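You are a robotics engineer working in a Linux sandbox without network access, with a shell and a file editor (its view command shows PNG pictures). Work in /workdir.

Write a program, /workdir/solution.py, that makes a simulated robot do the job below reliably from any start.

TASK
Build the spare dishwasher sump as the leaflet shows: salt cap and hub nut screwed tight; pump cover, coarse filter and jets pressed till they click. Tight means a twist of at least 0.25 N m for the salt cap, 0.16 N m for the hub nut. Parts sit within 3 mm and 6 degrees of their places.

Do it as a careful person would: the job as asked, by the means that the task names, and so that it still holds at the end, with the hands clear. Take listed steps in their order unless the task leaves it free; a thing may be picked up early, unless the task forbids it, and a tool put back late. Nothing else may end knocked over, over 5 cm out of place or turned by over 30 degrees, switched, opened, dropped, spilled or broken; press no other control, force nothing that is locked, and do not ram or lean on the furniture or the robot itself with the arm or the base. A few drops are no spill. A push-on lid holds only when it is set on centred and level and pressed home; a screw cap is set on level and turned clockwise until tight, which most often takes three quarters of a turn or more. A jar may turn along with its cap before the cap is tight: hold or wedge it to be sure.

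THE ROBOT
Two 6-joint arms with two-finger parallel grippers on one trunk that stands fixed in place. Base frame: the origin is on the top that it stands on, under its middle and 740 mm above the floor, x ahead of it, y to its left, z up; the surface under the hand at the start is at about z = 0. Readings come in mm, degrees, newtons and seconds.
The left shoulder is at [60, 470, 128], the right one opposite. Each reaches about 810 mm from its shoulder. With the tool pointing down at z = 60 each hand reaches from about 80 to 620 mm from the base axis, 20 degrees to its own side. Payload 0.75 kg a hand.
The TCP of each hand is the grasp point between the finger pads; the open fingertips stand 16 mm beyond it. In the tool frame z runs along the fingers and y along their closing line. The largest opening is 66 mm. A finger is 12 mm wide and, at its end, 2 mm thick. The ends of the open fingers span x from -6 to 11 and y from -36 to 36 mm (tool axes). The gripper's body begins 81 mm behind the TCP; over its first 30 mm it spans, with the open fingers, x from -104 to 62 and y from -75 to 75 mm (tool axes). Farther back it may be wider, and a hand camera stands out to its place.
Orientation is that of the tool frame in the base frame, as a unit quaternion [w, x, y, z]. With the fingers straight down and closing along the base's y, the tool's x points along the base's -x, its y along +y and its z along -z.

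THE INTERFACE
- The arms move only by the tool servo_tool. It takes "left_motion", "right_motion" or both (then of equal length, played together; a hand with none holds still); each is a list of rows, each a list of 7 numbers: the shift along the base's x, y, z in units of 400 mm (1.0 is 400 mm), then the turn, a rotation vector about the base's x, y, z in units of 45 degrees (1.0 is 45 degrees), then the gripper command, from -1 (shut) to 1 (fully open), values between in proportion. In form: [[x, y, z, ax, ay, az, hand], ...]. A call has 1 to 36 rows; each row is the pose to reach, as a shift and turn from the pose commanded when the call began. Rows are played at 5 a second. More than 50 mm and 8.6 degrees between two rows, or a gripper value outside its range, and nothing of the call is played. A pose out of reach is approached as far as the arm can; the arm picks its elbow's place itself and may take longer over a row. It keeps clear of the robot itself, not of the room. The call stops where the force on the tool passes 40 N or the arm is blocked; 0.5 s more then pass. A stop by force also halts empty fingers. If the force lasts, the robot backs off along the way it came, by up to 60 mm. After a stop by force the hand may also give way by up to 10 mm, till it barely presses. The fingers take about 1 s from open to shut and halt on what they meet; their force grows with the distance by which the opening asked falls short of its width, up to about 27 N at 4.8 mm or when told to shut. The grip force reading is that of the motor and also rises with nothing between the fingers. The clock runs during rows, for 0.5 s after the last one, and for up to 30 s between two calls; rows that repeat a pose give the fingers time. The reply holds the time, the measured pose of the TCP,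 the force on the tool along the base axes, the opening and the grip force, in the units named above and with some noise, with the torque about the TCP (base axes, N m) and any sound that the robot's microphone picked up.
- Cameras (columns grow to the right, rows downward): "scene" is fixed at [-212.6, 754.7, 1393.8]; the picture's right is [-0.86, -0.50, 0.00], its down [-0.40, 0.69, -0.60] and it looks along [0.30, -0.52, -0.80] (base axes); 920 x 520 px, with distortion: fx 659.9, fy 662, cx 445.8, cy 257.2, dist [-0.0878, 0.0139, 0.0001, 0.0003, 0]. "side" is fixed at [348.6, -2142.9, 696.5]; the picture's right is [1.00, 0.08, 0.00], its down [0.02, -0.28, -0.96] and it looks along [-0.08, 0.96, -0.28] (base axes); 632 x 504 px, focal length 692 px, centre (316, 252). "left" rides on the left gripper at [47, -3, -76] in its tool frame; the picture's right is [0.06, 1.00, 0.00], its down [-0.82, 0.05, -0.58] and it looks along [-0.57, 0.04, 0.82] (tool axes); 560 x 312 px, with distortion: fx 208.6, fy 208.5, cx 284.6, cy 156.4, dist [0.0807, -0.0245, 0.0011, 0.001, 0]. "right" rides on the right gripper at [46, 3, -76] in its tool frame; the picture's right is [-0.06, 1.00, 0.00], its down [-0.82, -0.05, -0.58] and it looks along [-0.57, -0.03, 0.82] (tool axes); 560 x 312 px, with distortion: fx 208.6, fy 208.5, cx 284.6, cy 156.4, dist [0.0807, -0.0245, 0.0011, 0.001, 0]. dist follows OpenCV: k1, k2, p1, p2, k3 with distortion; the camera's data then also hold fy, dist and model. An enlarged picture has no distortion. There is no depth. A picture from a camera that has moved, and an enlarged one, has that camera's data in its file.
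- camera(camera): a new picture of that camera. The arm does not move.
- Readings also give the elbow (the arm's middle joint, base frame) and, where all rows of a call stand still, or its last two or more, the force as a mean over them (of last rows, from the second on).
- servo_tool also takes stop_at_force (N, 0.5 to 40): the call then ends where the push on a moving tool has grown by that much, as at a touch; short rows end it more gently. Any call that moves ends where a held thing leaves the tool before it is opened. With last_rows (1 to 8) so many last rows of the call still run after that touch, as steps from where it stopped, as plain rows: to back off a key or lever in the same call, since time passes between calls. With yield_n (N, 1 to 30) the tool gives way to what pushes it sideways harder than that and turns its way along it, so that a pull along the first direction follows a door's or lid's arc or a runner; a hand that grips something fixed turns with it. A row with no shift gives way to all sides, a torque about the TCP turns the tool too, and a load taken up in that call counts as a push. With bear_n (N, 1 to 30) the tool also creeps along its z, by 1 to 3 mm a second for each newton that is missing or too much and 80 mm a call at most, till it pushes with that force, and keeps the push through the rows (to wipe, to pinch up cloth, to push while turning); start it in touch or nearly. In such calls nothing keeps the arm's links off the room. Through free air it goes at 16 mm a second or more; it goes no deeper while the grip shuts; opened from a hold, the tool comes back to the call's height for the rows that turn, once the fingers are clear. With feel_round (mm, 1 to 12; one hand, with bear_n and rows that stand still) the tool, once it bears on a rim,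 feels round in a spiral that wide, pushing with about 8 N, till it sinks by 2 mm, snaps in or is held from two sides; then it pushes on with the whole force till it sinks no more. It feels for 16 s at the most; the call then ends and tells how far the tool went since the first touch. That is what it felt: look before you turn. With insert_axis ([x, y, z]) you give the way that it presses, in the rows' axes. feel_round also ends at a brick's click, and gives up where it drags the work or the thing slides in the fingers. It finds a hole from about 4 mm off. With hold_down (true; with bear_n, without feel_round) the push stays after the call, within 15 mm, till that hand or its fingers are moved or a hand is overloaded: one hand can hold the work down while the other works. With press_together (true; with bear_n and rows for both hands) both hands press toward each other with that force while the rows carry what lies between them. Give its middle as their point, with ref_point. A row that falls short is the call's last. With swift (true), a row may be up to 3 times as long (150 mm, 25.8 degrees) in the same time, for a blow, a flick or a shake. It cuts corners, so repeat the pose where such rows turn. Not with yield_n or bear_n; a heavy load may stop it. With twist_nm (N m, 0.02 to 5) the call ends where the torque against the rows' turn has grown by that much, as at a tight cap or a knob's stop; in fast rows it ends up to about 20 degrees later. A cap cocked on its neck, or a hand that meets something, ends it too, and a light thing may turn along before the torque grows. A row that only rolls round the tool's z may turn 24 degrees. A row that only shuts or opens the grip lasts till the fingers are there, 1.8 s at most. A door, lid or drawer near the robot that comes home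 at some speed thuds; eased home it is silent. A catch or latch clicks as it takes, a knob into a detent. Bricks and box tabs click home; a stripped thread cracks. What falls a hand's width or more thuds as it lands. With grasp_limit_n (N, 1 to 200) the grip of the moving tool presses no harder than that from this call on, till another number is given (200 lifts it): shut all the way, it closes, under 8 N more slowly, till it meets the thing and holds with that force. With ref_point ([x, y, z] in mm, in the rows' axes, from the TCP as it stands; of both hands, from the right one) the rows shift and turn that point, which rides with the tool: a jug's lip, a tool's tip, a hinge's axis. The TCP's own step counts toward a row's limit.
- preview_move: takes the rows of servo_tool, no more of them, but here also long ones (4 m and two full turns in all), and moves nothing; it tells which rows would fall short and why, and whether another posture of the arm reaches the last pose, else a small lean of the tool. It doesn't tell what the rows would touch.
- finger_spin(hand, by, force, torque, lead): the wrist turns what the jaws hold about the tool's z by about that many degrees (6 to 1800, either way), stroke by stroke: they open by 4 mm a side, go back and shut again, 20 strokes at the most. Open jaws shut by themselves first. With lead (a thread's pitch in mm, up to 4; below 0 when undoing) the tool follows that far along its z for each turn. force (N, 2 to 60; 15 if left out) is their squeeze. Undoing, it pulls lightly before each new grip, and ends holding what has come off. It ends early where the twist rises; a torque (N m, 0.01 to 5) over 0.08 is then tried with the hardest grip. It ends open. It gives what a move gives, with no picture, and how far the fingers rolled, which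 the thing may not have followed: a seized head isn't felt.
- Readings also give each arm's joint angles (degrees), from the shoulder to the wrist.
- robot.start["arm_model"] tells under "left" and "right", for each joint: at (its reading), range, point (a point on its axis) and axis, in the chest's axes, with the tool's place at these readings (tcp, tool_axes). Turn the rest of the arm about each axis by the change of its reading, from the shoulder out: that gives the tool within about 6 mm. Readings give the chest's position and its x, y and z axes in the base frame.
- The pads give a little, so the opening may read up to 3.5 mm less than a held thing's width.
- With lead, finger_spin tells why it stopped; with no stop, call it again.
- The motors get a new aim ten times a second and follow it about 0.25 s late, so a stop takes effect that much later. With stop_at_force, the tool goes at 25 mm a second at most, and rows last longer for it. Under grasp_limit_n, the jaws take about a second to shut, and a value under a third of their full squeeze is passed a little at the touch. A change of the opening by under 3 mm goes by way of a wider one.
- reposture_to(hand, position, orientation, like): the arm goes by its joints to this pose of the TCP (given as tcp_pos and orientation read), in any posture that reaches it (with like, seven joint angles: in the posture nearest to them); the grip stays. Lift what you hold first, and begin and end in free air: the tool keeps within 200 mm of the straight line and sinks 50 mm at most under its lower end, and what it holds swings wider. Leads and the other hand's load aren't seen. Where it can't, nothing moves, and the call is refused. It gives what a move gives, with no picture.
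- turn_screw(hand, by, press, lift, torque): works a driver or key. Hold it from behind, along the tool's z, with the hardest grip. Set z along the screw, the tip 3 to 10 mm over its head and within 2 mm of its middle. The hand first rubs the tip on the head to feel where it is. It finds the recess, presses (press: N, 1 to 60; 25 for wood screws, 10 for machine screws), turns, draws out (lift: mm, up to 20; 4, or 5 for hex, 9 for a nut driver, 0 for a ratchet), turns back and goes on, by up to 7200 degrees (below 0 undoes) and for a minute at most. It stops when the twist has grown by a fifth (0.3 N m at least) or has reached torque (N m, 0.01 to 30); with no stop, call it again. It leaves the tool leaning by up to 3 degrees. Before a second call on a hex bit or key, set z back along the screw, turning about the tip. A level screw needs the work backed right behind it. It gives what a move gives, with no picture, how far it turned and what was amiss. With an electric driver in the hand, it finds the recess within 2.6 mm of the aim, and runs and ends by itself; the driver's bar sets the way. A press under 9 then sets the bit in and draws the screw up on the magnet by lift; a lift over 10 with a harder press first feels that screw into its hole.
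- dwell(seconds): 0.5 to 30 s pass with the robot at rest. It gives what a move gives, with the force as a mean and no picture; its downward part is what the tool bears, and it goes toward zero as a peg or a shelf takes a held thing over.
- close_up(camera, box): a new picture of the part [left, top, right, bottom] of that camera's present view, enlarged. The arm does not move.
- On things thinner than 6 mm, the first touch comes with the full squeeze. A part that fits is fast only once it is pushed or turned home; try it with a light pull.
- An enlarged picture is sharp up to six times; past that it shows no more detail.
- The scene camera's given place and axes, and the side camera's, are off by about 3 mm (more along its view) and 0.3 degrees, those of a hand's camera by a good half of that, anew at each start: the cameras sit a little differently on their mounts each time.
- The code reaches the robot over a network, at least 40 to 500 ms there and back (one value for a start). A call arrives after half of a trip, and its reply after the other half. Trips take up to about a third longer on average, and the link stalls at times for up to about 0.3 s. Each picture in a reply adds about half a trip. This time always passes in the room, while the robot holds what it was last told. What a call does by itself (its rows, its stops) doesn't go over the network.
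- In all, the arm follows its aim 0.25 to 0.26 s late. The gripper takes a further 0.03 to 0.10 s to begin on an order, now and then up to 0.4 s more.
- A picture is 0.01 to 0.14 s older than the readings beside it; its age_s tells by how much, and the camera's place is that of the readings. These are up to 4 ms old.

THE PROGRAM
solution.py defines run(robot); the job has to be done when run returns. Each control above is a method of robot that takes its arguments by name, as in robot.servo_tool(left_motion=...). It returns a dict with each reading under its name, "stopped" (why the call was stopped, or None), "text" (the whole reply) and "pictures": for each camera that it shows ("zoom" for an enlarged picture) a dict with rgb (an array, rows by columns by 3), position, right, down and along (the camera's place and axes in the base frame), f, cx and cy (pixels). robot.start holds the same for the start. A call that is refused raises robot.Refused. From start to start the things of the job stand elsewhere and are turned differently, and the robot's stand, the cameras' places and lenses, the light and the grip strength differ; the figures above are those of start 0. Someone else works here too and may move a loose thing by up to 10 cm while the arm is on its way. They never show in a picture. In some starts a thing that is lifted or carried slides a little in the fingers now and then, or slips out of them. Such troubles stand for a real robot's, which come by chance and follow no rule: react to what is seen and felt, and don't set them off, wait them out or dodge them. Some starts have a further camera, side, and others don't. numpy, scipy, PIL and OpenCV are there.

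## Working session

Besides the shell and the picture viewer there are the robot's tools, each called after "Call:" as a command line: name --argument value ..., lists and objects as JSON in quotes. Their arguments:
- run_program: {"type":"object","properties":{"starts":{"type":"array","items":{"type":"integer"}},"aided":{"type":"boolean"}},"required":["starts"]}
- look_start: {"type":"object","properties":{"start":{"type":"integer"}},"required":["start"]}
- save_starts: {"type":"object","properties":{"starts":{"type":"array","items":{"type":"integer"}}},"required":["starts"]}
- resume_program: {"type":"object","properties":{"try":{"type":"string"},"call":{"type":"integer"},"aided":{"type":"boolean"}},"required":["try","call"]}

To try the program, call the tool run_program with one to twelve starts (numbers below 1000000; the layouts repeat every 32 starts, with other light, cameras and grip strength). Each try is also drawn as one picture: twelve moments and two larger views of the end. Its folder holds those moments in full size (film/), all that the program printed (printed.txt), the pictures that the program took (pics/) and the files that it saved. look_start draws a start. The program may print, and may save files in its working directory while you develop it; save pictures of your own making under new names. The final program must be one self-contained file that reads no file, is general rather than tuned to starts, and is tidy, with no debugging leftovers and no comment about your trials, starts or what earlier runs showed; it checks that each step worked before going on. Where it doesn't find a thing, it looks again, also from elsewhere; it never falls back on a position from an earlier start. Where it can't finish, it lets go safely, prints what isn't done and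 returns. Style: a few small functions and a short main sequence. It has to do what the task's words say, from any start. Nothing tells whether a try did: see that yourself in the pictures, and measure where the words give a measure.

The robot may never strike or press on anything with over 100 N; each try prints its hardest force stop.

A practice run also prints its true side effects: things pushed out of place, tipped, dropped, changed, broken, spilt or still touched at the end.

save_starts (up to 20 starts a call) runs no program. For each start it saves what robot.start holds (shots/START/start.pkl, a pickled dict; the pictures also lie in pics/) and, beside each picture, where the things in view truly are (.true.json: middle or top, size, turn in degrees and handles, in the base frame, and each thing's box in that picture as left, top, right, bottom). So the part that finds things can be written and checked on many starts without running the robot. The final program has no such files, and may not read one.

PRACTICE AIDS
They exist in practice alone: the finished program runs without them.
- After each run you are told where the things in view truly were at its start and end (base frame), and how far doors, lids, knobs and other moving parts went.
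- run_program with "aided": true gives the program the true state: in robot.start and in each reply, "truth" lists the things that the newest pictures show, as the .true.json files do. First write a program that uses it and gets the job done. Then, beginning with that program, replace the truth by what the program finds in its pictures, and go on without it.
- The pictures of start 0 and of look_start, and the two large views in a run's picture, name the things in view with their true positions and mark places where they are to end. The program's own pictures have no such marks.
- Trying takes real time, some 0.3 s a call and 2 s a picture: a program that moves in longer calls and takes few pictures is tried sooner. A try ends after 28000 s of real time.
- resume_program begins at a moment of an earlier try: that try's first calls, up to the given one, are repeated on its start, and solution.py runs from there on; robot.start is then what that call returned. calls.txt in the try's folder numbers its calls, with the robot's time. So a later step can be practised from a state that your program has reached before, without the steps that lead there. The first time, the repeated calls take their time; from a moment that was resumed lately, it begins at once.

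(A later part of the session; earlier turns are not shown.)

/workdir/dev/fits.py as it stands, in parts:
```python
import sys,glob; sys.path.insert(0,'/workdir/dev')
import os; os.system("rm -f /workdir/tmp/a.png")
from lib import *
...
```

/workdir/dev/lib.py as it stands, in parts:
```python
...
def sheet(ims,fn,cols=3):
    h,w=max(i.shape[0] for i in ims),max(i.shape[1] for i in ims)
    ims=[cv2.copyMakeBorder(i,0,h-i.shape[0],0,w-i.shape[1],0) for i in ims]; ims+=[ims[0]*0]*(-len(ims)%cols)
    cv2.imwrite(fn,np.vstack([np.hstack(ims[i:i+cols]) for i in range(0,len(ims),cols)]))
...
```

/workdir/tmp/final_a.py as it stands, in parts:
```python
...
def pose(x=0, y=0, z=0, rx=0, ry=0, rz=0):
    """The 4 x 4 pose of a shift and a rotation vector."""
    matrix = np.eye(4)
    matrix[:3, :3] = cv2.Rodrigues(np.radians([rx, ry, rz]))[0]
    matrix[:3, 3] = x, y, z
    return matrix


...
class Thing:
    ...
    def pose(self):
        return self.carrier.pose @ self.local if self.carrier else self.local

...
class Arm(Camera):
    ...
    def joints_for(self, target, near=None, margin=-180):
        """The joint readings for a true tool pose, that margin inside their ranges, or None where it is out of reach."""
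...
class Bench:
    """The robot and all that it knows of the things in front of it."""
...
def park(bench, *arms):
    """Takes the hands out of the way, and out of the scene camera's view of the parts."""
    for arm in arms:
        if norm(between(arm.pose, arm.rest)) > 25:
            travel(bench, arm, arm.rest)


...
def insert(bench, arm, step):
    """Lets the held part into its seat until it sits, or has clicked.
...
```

```bash
cd /workdir; ls runs/033_start2023/film; ls runs/033_start2023/pics | grep png | tr '\n' ' ' | cut -c1-1500; cat runs/033_start2022/calls.txt; cat dev/mock.py | head -70
```

```text
00_0s.png
01_71s.png
02_113s.png
03_158s.png
04_220s.png
05_310s.png
06_430s.png
07_599s.png
08_829s.png
09_975s.png
10_1145s.png
11_1297s.png
000_left.png 000_right.png 000_scene.png 000_side.png 007_zoom.png 008_zoom.png 009_zoom.png 013_left.png 017_left.png 021_left.png 025_left.png 031_right.png 035_right.png 038_right.png 042_right.png 050_zoom.png 054_zoom.png 064_zoom.png 072_right.png 073_zoom.png 092_right.png 093_zoom.png 100_zoom.png 103_zoom.png 116_zoom.png 123_right.png 124_zoom.png 138_right.png 139_zoom.png 146_zoom.png 149_zoom.png 161_zoom.png 168_left.png 169_zoom.png 187_left.png 188_zoom.png 193_zoom.png 196_zoom.png 206_zoom.png 213_left.png 214_zoom.png 230_left.png 231_zoom.png 249_left.png 250_zoom.png 264_left.png 265_zoom.png 281_zoom.png 284_zoom.png 292_zoom.png 302_zoom.png 305_zoom.png 308_zoom.png 310_zoom.png 317_zoom.png 323_zoom.png 327_zoom.png 331_zoom.png 337_zoom.png 342_zoom.png 346_zoom.png 348_zoom.png 350_zoom.png 353_zoom.png 355_zoom.png 358_zoom.png 361_zoom.png 364_zoom.png 366_zoom.png 368_zoom.png 376_zoom.png 381_zoom.png 385_zoom.png 390_zoom.png 395_zoom.png 400_zoom.png 404_zoom.png 407_zoom.png 410_zoom.png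 413_zoom.png 415_zoom.png 417_zoom.png 420_zoom.png 422_zoom.png 424_zoom.png 427_zoom.png 435_zoom.png 440_zoom.png 444_zoom.png 449_zoom.png 454_zoom.png 459_zoom.png 463_zoom.png 466_zoom.png 468_zoom.png 471_zoom.png 473_zoom.png 475_zoom.png 478_zoom.png 480_zoom.png 482_zoom.png 485_zoom.png 491_zoom.png 497_zoom.png 501_zoom.png 505_zoom.png 510_zoom.png 515_zoom.png 520_zoom.png 523_zoom.png 525_zoom.png 527_zoom.png 529_zoom.png 531_zoom.png 534_zoom
1 1.2 s servo_tool
2 2.5 s servo_tool
3 3.6 s servo_tool
"""kinematic mock: catches crashes; pictures are crops of the start pictures"""
import sys,pickle,os,numpy as np,cv2
sys.path.insert(0,'/workdir'); W='/workdir/tmp/mock/'+sys.argv[1]; os.makedirs(W,exist_ok=True); os.chdir(W)
import solution as S
from solution import *
class Robot:
    class Refused(Exception): pass
    def __init__(s,k):
        s.start=pickle.load(open(f'/workdir/shots/{k}/start.pkl','rb')); s.r={k:v for k,v in s.start.items()}; s.a={d:Arm(s,d,(300,0,300)) for d in('left','right')}
    def servo_tool(s,**kw):
        for d,a in s.a.items():
            if d+'_motion' in kw:
                R=np.array(kw[d+'_motion']); assert len(R)<=36; T0=a.linkage.tool(a.joints); last=T0
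                for r in R:
                    T=pose(0,0,0,*r[3:6]*45)@T0; T[:3,3]=T0[:3,3]+r[:3]*400; e=between(last,T); assert norm(e[:3])<50 and norm(e[3:])<8.6,e
                    a.joints=a.linkage.solve(T,a.joints); last=T
                q=np.zeros(7); q[a.linkage.used]=a.joints
                s.r.update({'stopped':None,d+'_tcp_pos':T[:3,3],d+'_orientation':np.roll(Rotation.from_matrix(T[:3,:3]).as_quat(),1),d+'_joint angles':q,d+'_finger_gap':33*(R[-1,6]+1) if R[-1,6]>-1 else WIDTH[0]})
        r=dict(s.r); st=[f.name for f in traceback.extract_stack()]
        if 'insert' in st and 'lower' in st:
            fr=sys._getframe()
            while fr.f_code.co_name!='insert': fr=fr.f_back
            step=fr.f_locals['step']; d=fr.f_locals['arm'].name
            if (step.part.pose-step.seat)[2,3]<(11 if step.part.twist else 3):
                r['heard']='snap'
        if 'roll' in st:
            CNT[0]+=1
            if CNT[0]%9>5: r['right_torque']=[0,0,.3 if CNT[0]%9<8 else .6]
        return r
    def finger_spin(s,**kw): return dict(s.r,text='twist')
    def camera(s,camera):
        p=dict(s.start['pictures'][camera])
        if camera in s.a: a=s.a[camera]; T=a.eye(); p.update(right=T[:3,0],down=T[:3,1],along=T[:3,2],position=T[:3,3])
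        return dict(pictures={camera:p},text='')
    def close_up(s,camera,box): return dict(pictures={'zoom':s.camera(camera)['pictures'][camera]},text='')
_l=Arm.learn
Arm.learn=lambda *a:np.zeros(3)
WIDTH=[0]; _g=S.grasp
def g(part,lean=0): WIDTH[0]=part.hold.width-1.5; return _g(part,lean)
S.grasp=g; _m=Bench.measure
Bench.measure=lambda s,t,v,g,*a:(g,.9) if sys._getframe(1).f_code.co_name!='search' else _m(s,t,v,g,*a)
import json,traceback; CNT=[0]
TR=json.load(open(f'/workdir/shots/{sys.argv[1]}/pics/000_scene.true.json'))['things']
def srch(s,t,v):
    L=[x for x in TR if x['name'].endswith(t.name)] or [dict(centre=c,yaw=0) for c in((409,-398),(274,-352))]
    return [(.9,pose(*x['centre'][:2],0,0,0,x['yaw']+90)) for x in L]
Bench.search=srch
S.DEV['draw']=False; S.coloured=lambda *a:1
S.run(Robot(int(sys.argv[1]))); print(open('say.txt').read()[-2500:])
```

View /workdir/runs/033_start2022/film.png

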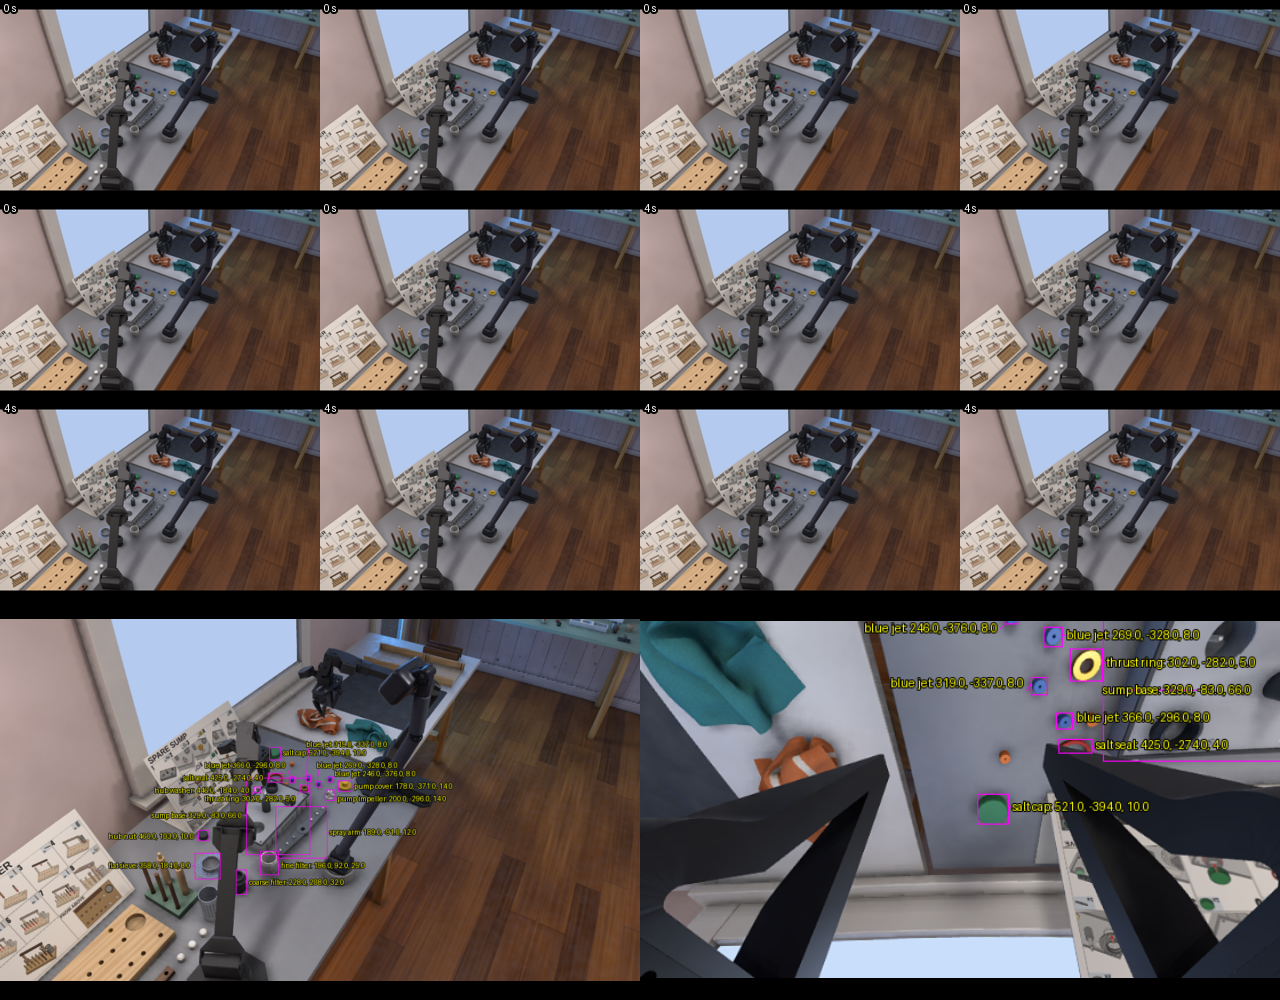

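Call:
save_starts --starts '[2022,2023]'

```text
shots/2022: start.pkl, pics/000_scene.true.json, pics/000_right.true.json, pics/000_left.true.json, pics/000_side.true.json
shots/2023: start.pkl, pics/000_scene.true.json, pics/000_right.true.json, pics/000_left.true.json, pics/000_side.true.json
```

```bash
cd /workdir && cat > dev/first.py <<'EOF'
import sys; sys.path.insert(0,'/workdir/dev')
from lib import *
import os
rows=[]
for d in sorted(glob.glob('/workdir/shots/*/start.pkl'),key=lambda f:int(f.split('/')[-2])):
    st=pickle.load(open(d,'rb')); b=Bench(type('R',(),dict(start=st))); k=d.split('/')[-2]
    for a in b.arms:
        rows.append((k,a.name,a.pose[:3,3],a.joints.copy(),a.pose[:3,2]))
        legs=[]
        def go(t,step=35,a=a): a.joints=a.joints_for(t); legs.append(t[:3,3].round())
        a.go=go; p0=a.pose[:3,3].copy(); q0=a.joints.copy()
        try: park(b,a)
        except Trouble as e: print(k,e,p0,q0)
for side in 'right','left':
    P=np.array([r[2] for r in rows if r[1]==side]); Q=np.array([r[3] for r in rows if r[1]==side]); print(side,len(P),P.min(0),P.max(0),Q.min(0),Q.max(0))
    for r in rows:
        if r[1]==side and (r[3][2]<65 or r[2][2]>335): print(r)
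EOF
python3 dev/first.py
```

```text
2022 the left hand has no free way to [305. 615. 255.] [288.4  -2.7 224.4] [ 64.22  51.46   7.25   0.   122.19  63.94]
right 114 [ 246.6 -490.1  247.8] [ 407.8 -301.8  356. ] [ -4.29 -28.33  78.62  -0.28  93.65  -4.36] [ 36.26  -0.64 112.47   0.24 115.35  36.06]
('5', 'right', array([ 323.5, -391.3,  341.7]), array([ 16.76, -11.67,  80.68,  -0.13, 111.8 ,  16.56]), array([-0.01, -0.01, -1.  ]))
('13', 'right', array([ 265.6, -323.6,  336.2]), array([ 35.47, -16.23,  86.11,  -0.02, 110.89,  35.3 ]), array([-0.01, -0.01, -1.  ]))
('14', 'right', array([ 328.6, -414.4,  341.6]), array([ 11.74, -11.86,  80.88,  -0.09, 111.74,  11.67]), array([-0.01, -0.  , -1.  ]))
('15', 'right', array([ 275.5, -360.6,  350. ]), array([ 26.84, -17.27,  84.21,   0.08, 113.71,  26.71]), array([-0.01, -0.  , -1.  ]))
('20', 'right', array([ 280.8, -310.7,  343.9]), array([ 35.93, -12.06,  80.62,  -0.18, 112.18,  35.69]), array([-0.01, -0.01, -1.  ]))
('1000', 'right', array([ 270.9, -318.6,  352.5]), array([ 35.76, -13.78,  80.46,  -0.08, 114.  ,  35.57]), array([-0.01, -0.01, -1.  ]))
('1011', 'right', array([ 312.3, -475.5,  352.5]), array([ -1.16, -14.98,  81.57,  -0.15, 114.24,  -1.27]), array([-0.01, -0.  , -1.  ]))
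('1012', 'right', array([ 338.8, -423.4,  337.2]), array([  9.62, -10.57,  80.49,  -0.23, 110.86,   9.6 ]), array([-0.01, -0.01, -1.  ]))
('1013', 'right', array([ 261.3, -326.4,  349.2]), array([ 35.43, -16.3 ,  83.52,   0.09, 113.48,  35.19]), array([-0.01, -0.01, -1.  ]))
('1015', 'right', array([ 280.3, -310.8,  348. ]), array([ 35.91, -11.9 ,  79.58,  -0.08, 113.  ,  35.72]), array([-0.01, -0.01, -1.  ]))
('1018', 'right', array([ 249.7, -335.9,  342.5]), array([ 35.28, -19.51,  87.69,   0.01, 112.43,  35.25]), array([-0.01, -0.01, -1.  ]))
('1028', 'right', array([ 321.2, -364. ,  339.8]), array([ 22.08, -10.67,  80.02,  -0.03, 111.2 ,  22.02]), array([-0.01, -0.  , -1.  ]))
('1029', 'right', array([ 324.4, -490.1,  355.8]), array([ -4.29, -12.55,  78.62,  -0.06, 114.56,  -4.36]), array([-0.01, -0.  , -1.  ]))
('1033', 'right', array([ 293.3, -345.4,  352.6]), array([ 28.11, -12.85,  79.58,  -0.01, 113.98,  27.95]), array([-0.01, -0.01, -1.  ]))
('1036', 'right', array([ 253.1, -373.9,  353.5]), array([ 26.51, -21.63,  87.15,  -0.09, 115.08,  26.43]), array([-0.01, -0.01, -1.  ]))
('1039', 'right', array([ 315.7, -419.7,  337.5]), array([ 11.08, -14.65,  84.4 ,   0.03, 110.98,  10.93]), array([-0.01, -0.  , -1.  ]))
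('1043', 'right', array([ 279. , -423.6,  356. ]), array([ 12.07, -19.94,  85.24,  -0.1 , 115.35,  11.87]), array([-0.01, -0.  , -1.  ]))
('1047', 'right', array([ 289.1, -302.3,  336.8]), array([ 36.26, -10.42,  80.44,  -0.08, 110.66,  36.06]), array([-0.01, -0.01, -1.  ]))
('1056', 'right', array([ 275.6, -399.6,  341.5]), array([ 18.19, -20.54,  88.72,  -0.14, 112.51,  18.2 ]), array([-0.01, -0.01, -1.  ]))
('1061', 'right', array([ 295.5, -345.1,  338.5]), array([ 28.  , -13.54,  83.09,  -0.08, 111.05,  27.81]), array([-0.01, -0.01, -1.  ]))
('1062', 'right', array([ 278.9, -386.4,  336.4]), array([ 21.01, -19.52,  88.96,  -0.11, 111.25,  20.92]), array([-0.01, -0.01, -1.  ]))
('1072', 'right', array([ 278.6, -370.6,  346.4]), array([ 24.51, -17.77,  85.38,  -0.06, 113.09,  24.44]), array([-0.01, -0.01, -1.  ]))
('1074', 'right', array([ 301.8, -362.3,  347.4]), array([ 24.06, -13.23,  81.  ,  -0.06, 112.93,  23.87]), array([-0.01, -0.01, -1.  ]))
('2023', 'right', array([ 314.2, -430. ,  341.6]), array([  9.04, -14.95,  83.78,  -0.12, 111.92,   8.83]), array([-0.01, -0.  , -1.  ]))
left 114 [288.   -2.7 202.9] [397.2 471.1 305. ] [-0.24 -3.99  7.25 -0.24 85.3  -0.36] [ 64.25  51.46  99.4    0.12 122.19  63.94]
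('20', 'left', array([288. ,  -2.3, 224.6]), array([ 64.25,  47.32,  15.58,  -0.05, 118.08,  63.83]), array([-0.01,  0.02, -1.  ]))
('1041', 'left', array([288.3,  -0.7, 224.6]), array([ 64.14,  45.07,  20.01,  -0.06, 115.91,  63.73]), array([-0.01,  0.02, -1.  ]))
('1042', 'left', array([288.4,  -2.3, 224.5]), array([ 64.14,  46.87,  16.52,   0.12, 117.56,  63.92]), array([-0.01,  0.01, -1.  ]))
('1060', 'left', array([288.5,  -1.3, 225.1]), array([ 64.15,  46.11,  17.86,  -0.  , 116.93,  63.76]), array([-0.01,  0.01, -1.  ]))
('2022', 'left', array([288.4,  -2.7, 224.4]), array([ 64.22,  51.46,   7.25,   0.  , 122.19,  63.94]), array([-0.01,  0.01, -1.  ]))
```

```bash
cd /workdir && python3 - <<'EOF'
import sys; sys.path.insert(0,'/workdir/dev')
from lib import *
d='/workdir/runs/033_start2023/'
ims=[]
for n in '265_zoom','281_zoom','284_zoom','292_zoom','302_zoom','305_zoom','308_zoom','310_zoom','317_zoom':
    im=cv2.resize(cv2.imread(d+'pics/'+n+'.png'),(560,312)); j=json.load(open(d+'pics/'+n+'.json')); print(n,np.round(j['position']),np.round(j['along'],2))
    cv2.putText(im,n,(5,20),0,.7,(0,255,255),2); ims.append(im)
sheet(ims,'/workdir/tmp/a.png',3)
EOF
sed -n 262,306p runs/033_start2023/calls.txt | tr '\n' ';' | sed 's/servo_tool//g'
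```

```text
265_zoom [348. -41. 181.] [-0.03  0.56 -0.83]
281_zoom [130. 150. 220.] [-0.11 -0.38 -0.92]
284_zoom [132. 142. 181.] [-0.11 -0.36 -0.93]
292_zoom [132. 142. 156.] [-0.11 -0.36 -0.93]
302_zoom [-240.  739. 1395.] [ 0.3  -0.51 -0.8 ]
305_zoom [125. 152. 327.] [ 0.12 -0.56 -0.82]
308_zoom [118. 276. 330.] [ 0.16 -0.51 -0.84]
310_zoom [216. 210. 317.] [ 0.36 -0.6  -0.71]
317_zoom [ 122. -127.  326.] [ 0.19  0.57 -0.8 ]
262 496.8 s ;263 498.0 s ;264 498.2 s close_up;265 504.2 s ;266 505.4 s ;267 505.6 s close_up;268 508.9 s ;269 509.2 s close_up;270 512.5 s ;271 512.8 s close_up;272 515.7 s ;273 519.5 s ;274 521.8 s ;275 525.2 s ;276 527.0 s ;277 528.2 s ;278 528.5 s close_up;279 530.9 s ;280 534.3 s ;281 537.9 s ;282 539.1 s ;283 539.3 s close_up;284 544.2 s ;285 547.3 s ;286 548.6 s ;287 548.9 s close_up;288 551.5 s ;289 554.5 s ;290 558.4 s ;291 558.7 s close_up;292 561.2 s ;293 564.7 s ;294 568.0 s ;295 569.2 s ;296 569.5 s close_up;297 572.0 s ;298 575.2 s ;299 578.6 s ;300 579.8 s ;301 580.2 s close_up;302 584.9 s ;303 587.6 s ;304 588.8 s ;305 589.1 s close_up;306 592.3 s ;
```

View /workdir/tmp/a.png

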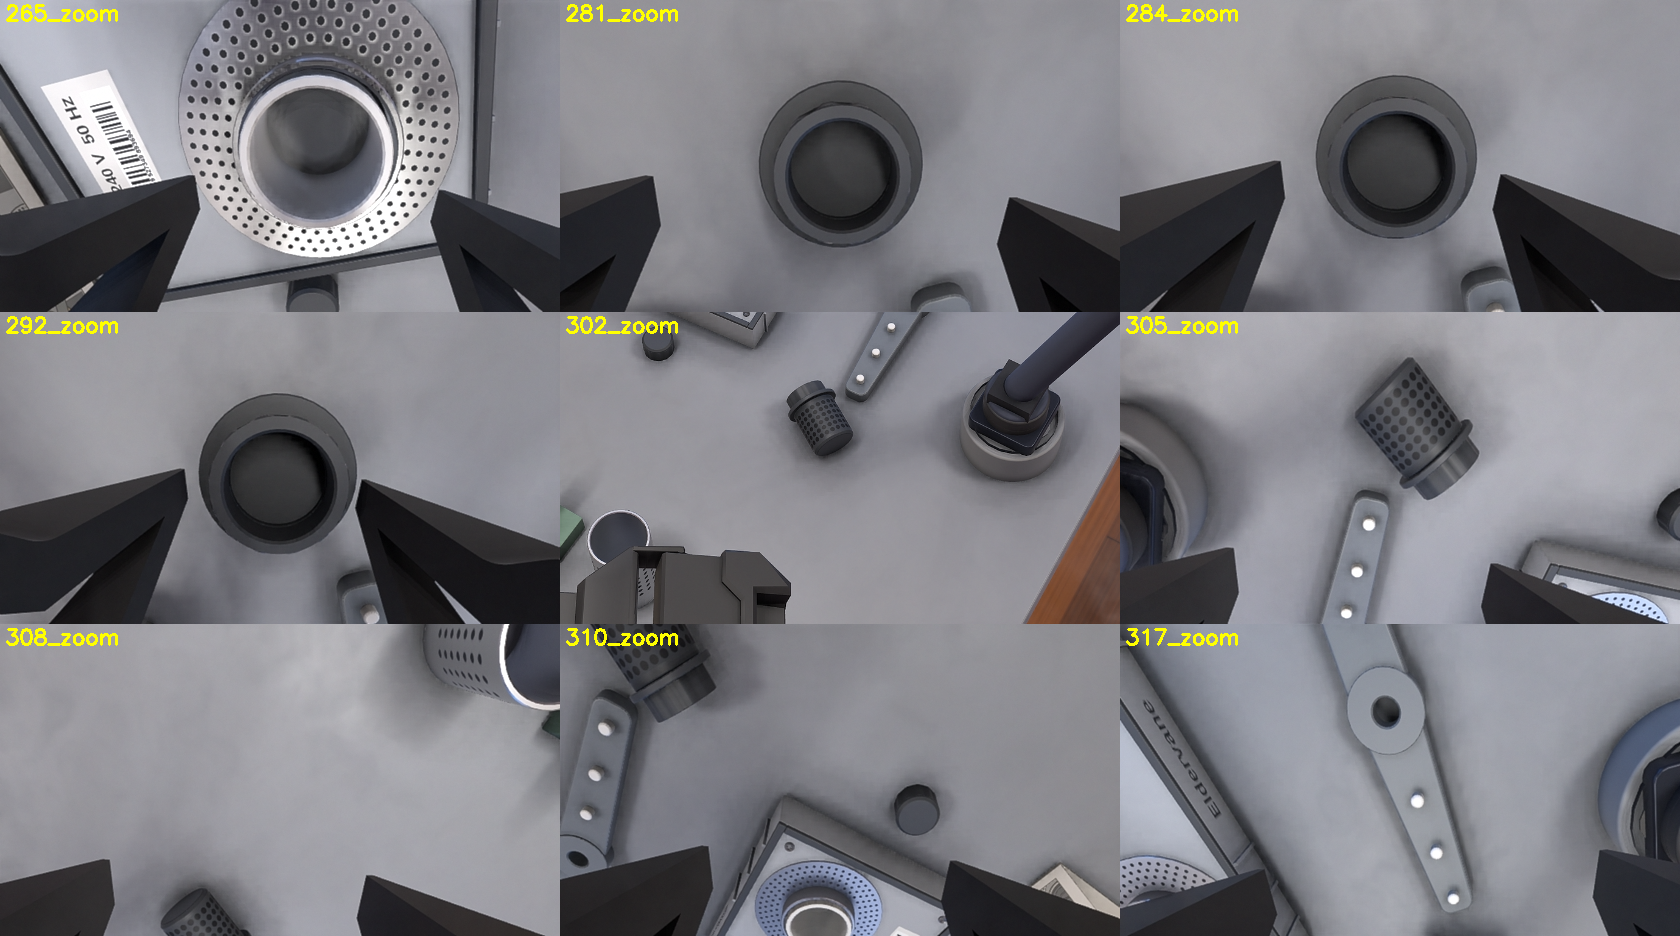

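```bash
cd /workdir && cat src/e_move.py && cat src/c_arm.py
```

```text
# ---------------------------------------------------------------- getting about

def surroundings(bench, arm, tool, gap, without=()):
    """How far the hand at that pose, its fingers and what they hold lie from each thing near by."""
    load = [thing for thing in bench.things if thing.carrier is arm]
    movers = [(HAND, tool), (fingers(round(gap)), tool)] + [(thing.shape, tool @ thing.local) for thing in load]
    return np.array([99] + [clearance(shape, place, other) for shape, place in movers
                            for other in bench.others(*bench.arms, *load, *without)])


def awkwardness(bench, arm, tool, rise, gap, without=()):
    """A cost for coming down to a pose from that far above: crowding, a stretched arm and failures there cost more."""
    joints = [arm.joints_for(raised(tool, height), margin=8) for height in (0, rise)]
    if any(q is None or q[2] < 18 for q in joints):
        return np.inf
    room = np.min([surroundings(bench, arm, raised(tool, height), gap, without) for height in (0, rise / 3, rise)], 0)
    strain = max(0, 45 - joints[1][2]) ** 2 / 20 + max(0, joints[0][2] - 140) ** 2 / 20 + abs(joints[0][5]) / 100
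    failed = [between(tool, failure) for failure in arm.failures]
    repeats = sum(12 + 30 * (norm(miss[3:]) < 20) for miss in failed if norm(miss[:3]) < 30)
    return (np.maximum(0, 14 - room) ** 3).sum() / 100 + strain + repeats


def handy(arm, tool):
    """Whether the arm reaches the pose without being stretched out."""
    joints = arm.joints_for(tool, margin=-3)
    return joints is not None and joints[2] > 30


def above(arm, place, height, detour=0):
    """The place at another height, drawn toward the table's middle by the detour and toward the shoulder as needed."""
    place = pose(detour * (300 - place[0, 3]), 0, height - place[2, 3]) @ place
    inward = (arm.shoulder - place[:3, 3]) * [1, 1, 0]
    choices = (pose(*share * inward) @ place for share in np.arange(0, 0.3, 0.02))
    return next((choice for choice in choices if handy(arm, choice)), place)


def lift(arm, rise, step=35):
    arm.go(above(arm, arm.pose, arm.pose[2, 3] + rise), step)


def travel(bench, arm, target):
    """Takes the hand up, across and down to the target, as low as keeps it clear of everything."""
    def room(tool):
        return surroundings(bench, arm, tool, arm.gap).min()

    least = min(5, room(arm.pose) - 3, room(target) - 3)
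    lowest = max(min(arm.pose[2, 3], 290), target[2, 3])
    heights = [] if arm.joints_for(target, margin=2) is None else np.arange(lowest, 340, 15)
    for wanted, detour, height in itertools.product((26, 13, least), (0, 0.7), heights):
        stops = [arm.pose, above(arm, arm.pose, height), above(arm, arm.pose, height, detour),
                 above(arm, target, height, detour), above(arm, target, height), target]
        legs = zip(stops, stops[1:], (least, least, wanted, least, least))
        if all(handy(arm, p) for p in stops[1:-1]) and all(room(p) > gap for a, b, gap in legs for p in arm.way(a, b, 15)):
            for before, stop in zip(stops, stops[1:]):
                if norm(between(before, stop)) > 3:
                    arm.go(stop)
            return
    raise Trouble(f"the {arm.name} hand has no free way to {target[:3, 3].round()}")


def park(bench, *arms):
    """Takes the hands out of the way, and out of the scene camera's view of the parts."""
    for arm in arms:
        if norm(between(arm.pose, arm.rest)) > 25:
            travel(bench, arm, arm.rest)


def lower(arm, target, lead, force=4.5):
    """Lets the tool down to the target in small steps, until it is there, bears that force, skids or hears a snap.

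    It is kept lined up until it is lead mm above the target, and then left to follow what guides it.
    """
    arm.heard, lined_up = "", arm.pose
    for call in range(70):
        height = (arm.pose - target)[2, 3]
        if height < 0.8 or "snap" in arm.heard or call and "robot's body" in arm.reply["text"]:
            break
        if height > lead:
            arm.go(raised(target, max(0, height - np.clip((height - lead - 3) / 3, 2.5, 12))))
            lined_up = arm.pose
        else:
            arm.go(raised(arm.pose, -min(height, 7 if 31 < height < lead - 8 else 3)))
        if arm.push > force and height - (arm.pose - target)[2, 3] < 1.5 or norm((arm.pose - lined_up)[:2, 3]) > 4.5:
            break


def tune(bench, arm, slide=0):
    """Finds the errors of the arm's readings: from its fingers, and from the base as seen in several postures."""
    seen = 0
    for out, height, yaw, lean in 2 * [(440, 230, 0, 0), (470, 200, 70, 0), (470, 200, -70, 0), (380, 170, 0, -15)]:
        middle = bench.base.pose[:3, 3]
        inward = (arm.shoulder - middle) * [1, 1, 0]
        spot = middle + inward * max(1 - out / norm(inward), out < 400 and 0.3) + [0, 0, height]
        travel(bench, arm, downward(spot, np.degrees(np.arctan2(-inward[1], -inward[0])) + yaw, lean))
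        view = arm.shoot()
        arm.learn(view, lambda *_: finger_edges(arm.gap), lambda error, _: inv(pose(*error[12:]) @ arm.mount))
        seen += bench.calibrate(arm, view, slide)
        if seen == 4:
            return
    raise Trouble(f"the {arm.name} hand's camera does not see the base")


def sweep(bench, near, span):
    """Takes pictures all over the table from the hands, beginning near a point; yields the arm and its view."""
    spots = np.array(list(itertools.product((150, 300, 450), range(-380, 300, 150), [0])))
    for spot in sorted(spots, key=lambda spot: norm(spot - near)):
        arm, idle = bench.arms[::1 if spot[1] < 0 else -1]
        out = (spot - arm.shoulder) * [1, 1, 0]
        reach = np.clip(norm(out), 230, 390)
        park(bench, idle)
        travel(bench, arm, downward(arm.shoulder * [1, 1, 0] + out * reach / norm(out) + [0, 0, 250],
                                    *np.degrees(np.arctan2([out[1], reach - norm(out)], [out[0], 330]))))
        yield arm, arm.shoot(around(spot, span))


def find_base(bench):
    """Finds the base from the scene camera or else from the hands. Returns the scene camera's views if they served."""
    def found(views):
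        sightings = [(quality, place) for view in views for quality, place in bench.search(base, view)
                     if quality > 0.42 and (base.pose is None or norm(between(base.pose, place)[3:]) < 90)]
        if sightings:
            base.put(max(sightings, key=lambda sighting: sighting[0])[1])
        return bool(sightings)

    base = bench.base
    park(bench, *bench.arms)
    if found(views := [bench.scene.shoot(around((320, y, 0), 260, 150)) for y in (-80, -320, 140)]):
        return views
    for arm, view in sweep(bench, MIDDLE, 250):
        if found([view]):
            tune(bench, arm, slide=10)
            park(bench, arm)
            return []
    raise Trouble("the base was not found")


def find(bench, part):
    """Looks for a part from the scene camera, then all over the table from the hands."""
    park(bench, *bench.arms)
    if part.last is not None:
        bench.survey([bench.scene.shoot(around(part.last, 120))])
    views = sweep(bench, MIDDLE if part.last is None else part.last, 100)
    while part.pose is None:
        _, view = next(views, (None, None))
        if view is None:
            raise Trouble(f"the {part.name} was not found")
        bench.survey([view])


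# ---------------------------------------------------------------- the arms

class Linkage:
    """The kinematics of one arm."""

    def __init__(self, start, side):
        model, chest, rest = start["arm_model"][side], pose(*start["chest position"]), np.eye(4)
        self.used = [i for i, axis in enumerate(model["axis"]) if any(axis)]
        self.zero, self.limits, axes, points = (np.array(model[key])[self.used] for key in ("at", "range", "axis", "point"))
        self.axes, self.points = axes / norm(axes, axis=1)[:, None], carry(chest, points)
        rest[:3] = np.c_[Rotation.from_matrix(np.transpose(model["tool_axes"])).as_matrix(), model["tcp"]]
        self.rest = chest @ rest

    def frames(self, joints):
        frames = [np.eye(4)]
        for turn, point in zip(self.axes * (joints - self.zero)[:, None], self.points):
            step = pose(0, 0, 0, *turn)
            step[:3, 3] = point - step[:3, :3] @ point
            frames.append(frames[-1] @ step)
        return frames[1:]

    def tool(self, joints):
        return self.frames(joints)[-1] @ self.rest

    def jacobian(self, joints):
        frames = np.array(self.frames(joints))
        axes = np.einsum("nij,nj->ni", frames[:, :3, :3], self.axes)
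        levers = (frames[-1] @ self.rest)[:3, 3] - carry(frames, self.points[:, None])[:, 0]
        return np.c_[np.radians(np.cross(axes, levers)), axes].T

    def solve(self, target, joints):
        """The joint angles near the given ones that put the tool at the target, or None."""
        for _ in range(30):
            miss = between(self.tool(joints), target)
            if norm(miss) < 0.002:
                return joints
            step = np.linalg.solve(self.jacobian(joints), miss)
            joints = joints + step / max(1, abs(step[:5]).max() / 20)
        return None


class Arm(Camera):
    """One arm with its gripper and its camera. Poses are true ones: the readings, corrected by what was seen."""

    # The errors of the readings: of the arm's stand, of its joints, and of the camera's mount.
    DOUBT = np.array([12, 12, 3, 0.2, 0.2, 0.8, 1.2, 0.4, 0.4, 3.5, 3.5, 3.5, 2, 2, 2.5, 0.2, 0.2, 0.2])
    DRIFT = np.array([0.1, 0.1, 0.1, 0, 0, 0, 0.02, 0.02, 0.02, 0.06, 0.06, 0.06, 0, 0, 0, 0, 0, 0])

    def __init__(self, robot, side, rest):
        super().__init__(robot, side)
        self.linkage, self.rest = Linkage(robot.start, side), downward(rest, 0)
        self.shoulder = self.linkage.points[1]
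        self.error, self.doubt, self.opening = np.zeros(18), np.diag(self.DOUBT), 66
        self.heard, self.drags, self.lag, self.failures = "", [4], np.zeros(3), []
        self.note(robot.start)
        self.mount = inv(self.linkage.tool(self.joints)) @ self.whole.pose

    def match(self, reading):
        """Refines the joint readings by that of the tool's pose, which is finer."""
        joints = self.linkage.solve(reading, self.joints)
        self.joints = self.joints if joints is None else joints

    def note(self, reply):
        reading = pose(*reply[self.name + "_tcp_pos"])
        reading[:3, :3] = Rotation.from_quat(np.roll(reply[self.name + "_orientation"], -1)).as_matrix()
        self.joints = np.array(reply[self.name + "_joint angles"])[self.linkage.used]
        self.match(reading)
        self.gap, self.force = reply[self.name + "_finger_gap"], reply[self.name + "_force"]
        self.twist = -reading[:3, 2] @ reply[self.name + "_torque"]
        self.reply, self.heard = reply, self.heard + str(reply.get("heard") or "")

    def tool(self, joints, error=None):
        error = self.error if error is None else error
        return pose(*error[:6]) @ self.linkage.tool(joints + error[6:12])

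    @property
    def pose(self):
        return self.tool(self.joints)

    @property
    def shape(self):
        return fingers(round(self.gap))

    @property
    def push(self):
        """How hard the tool bears down, beyond what friction reads as while it sinks freely."""
        return self.force[2] - np.percentile(self.drags[-8:], 65)

    def eye(self, error=None):
        error = self.error if error is None else error
        return self.tool(self.joints, error) @ pose(*error[12:]) @ self.mount

    def shoot(self, points=None):
        view = super().shoot(points)
        self.match(view.pose @ inv(self.mount))
        view.pose = self.eye()
        return view

    def learn(self, view, outline_at, place, more=0):
        """Corrects the readings by a shape in the newest view, whose pose has so many more unknowns; returns those.

        place(errors, unknowns) is the shape's pose in the camera's frame, and outline_at(...) its visible edges.
        """
        doubt = np.linalg.cholesky(self.doubt @ self.doubt.T + np.diag(self.DRIFT ** 2))
        z, rest, quality = fit(view, lambda z: outline_at(self.error + doubt @ z[:18], z[18:]),
                               lambda z: place(self.error + doubt @ z[:18], z[18:]), 18 + more)
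        if quality < 0.4:
            return None
        self.error, self.doubt = self.error + doubt @ z[:18], doubt @ rest[:18, :18]
        view.pose = self.eye()
        return z[18:]

    def joints_for(self, target, near=None, margin=-180):
        """The joint readings for a true tool pose, that margin inside their ranges, or None where it is out of reach."""
        offsets, (low, high) = self.error[6:12], self.linkage.limits.T
        joints = self.linkage.solve(inv(pose(*self.error[:6])) @ target, (self.joints if near is None else near) + offsets)
        if joints is None:
            return None
        joints = (joints - offsets + 180) % 360 - 180
        return joints if ((joints > low + margin) & (joints < high - margin)).all() else None

    def play(self, path, **options):
        """Plays rows of joint readings, as shifts and turns from where the tool stands.

        The robot turns the pose it was last told, which the tool trails by a small turn, the lag. So the turns' axes
        are tilted by the lag. It is followed from call to call, and drawn toward the usual sag of the wrist.
        """
        if any(joints is None for joints in path):
            raise Trouble(f"the {self.name} arm is at the end of its reach")
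        start, lag = self.linkage.tool(self.joints), pose(0, 0, 0, *self.lag)
        moves = [between(start, self.linkage.tool(q)) for q in path]
        rows = [[*move[:3] / 400, *carry(lag, move[None, 3:])[0] / 45, self.opening / 33 - 1] for move in moves]
        self.note(self.robot.servo_tool(**{self.name + "_motion": np.array(rows).tolist()}, **options))
        sag = -0.7 * self.linkage.jacobian(self.joints)[3:, 4]
        followed = between(self.linkage.tool(self.joints), lag @ self.linkage.tool(path[-1]))[3:]
        self.lag = sag if self.reply["stopped"] or "out of reach" in self.reply["text"] else 0.98 * followed + 0.02 * sag

    def way(self, start, end, step):
        """The poses along a straight line; the tool turns the way its joints allow."""
        ends = [self.joints_for(p) for p in (start, end)]
        if ends[1] is None:
            raise Trouble(f"the {self.name} hand cannot reach {end[:3, 3].round()}")
        ends[0] = self.joints if ends[0] is None else ends[0]
        swept = [self.tool(q) for q in np.linspace(*ends, 9)]
        turn = 8 * max(norm(between(a, b)[3:]) for a, b in zip(swept, swept[1:]))
        count = int(max(norm(between(start, end)[:3]) / step, turn / 6.5)) + 1
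        points = np.linspace(start[:, 3], end[:, 3], count + 1)
        return [np.c_[self.tool(q)[:, :3], point] for q, point in zip(np.linspace(*ends, count + 1), points)][1:]

    def go(self, target, step=35):
        """Moves the tool in a straight line."""
        start, path = self.pose, [self.joints]
        way = self.way(start, target, step)
        for waypoint in way[:26]:
            joints = self.joints_for(waypoint, path[-1])
            path.append(path[-1] if joints is None else joints)
        self.play(path[1:] + path[-1:])
        if self.opening and "left the tool" in str(self.reply["stopped"]):
            return self.go(target, step)
        if self.reply["stopped"] or norm(between(self.pose, self.tool(path[-1]))[:3]) > 35:
            raise Trouble(f"the {self.name} hand was stopped on its way to {target[:3, 3].round()}")
        if (start - self.pose)[2, 3] > 2:
            self.drags.append(self.force[2])
        if len(way) > 26:
            self.go(target, step)

    def grip(self, opening, **options):
        self.opening = float(np.clip(opening, 0, 66))
        self.play([self.joints] * 2, **options)
```

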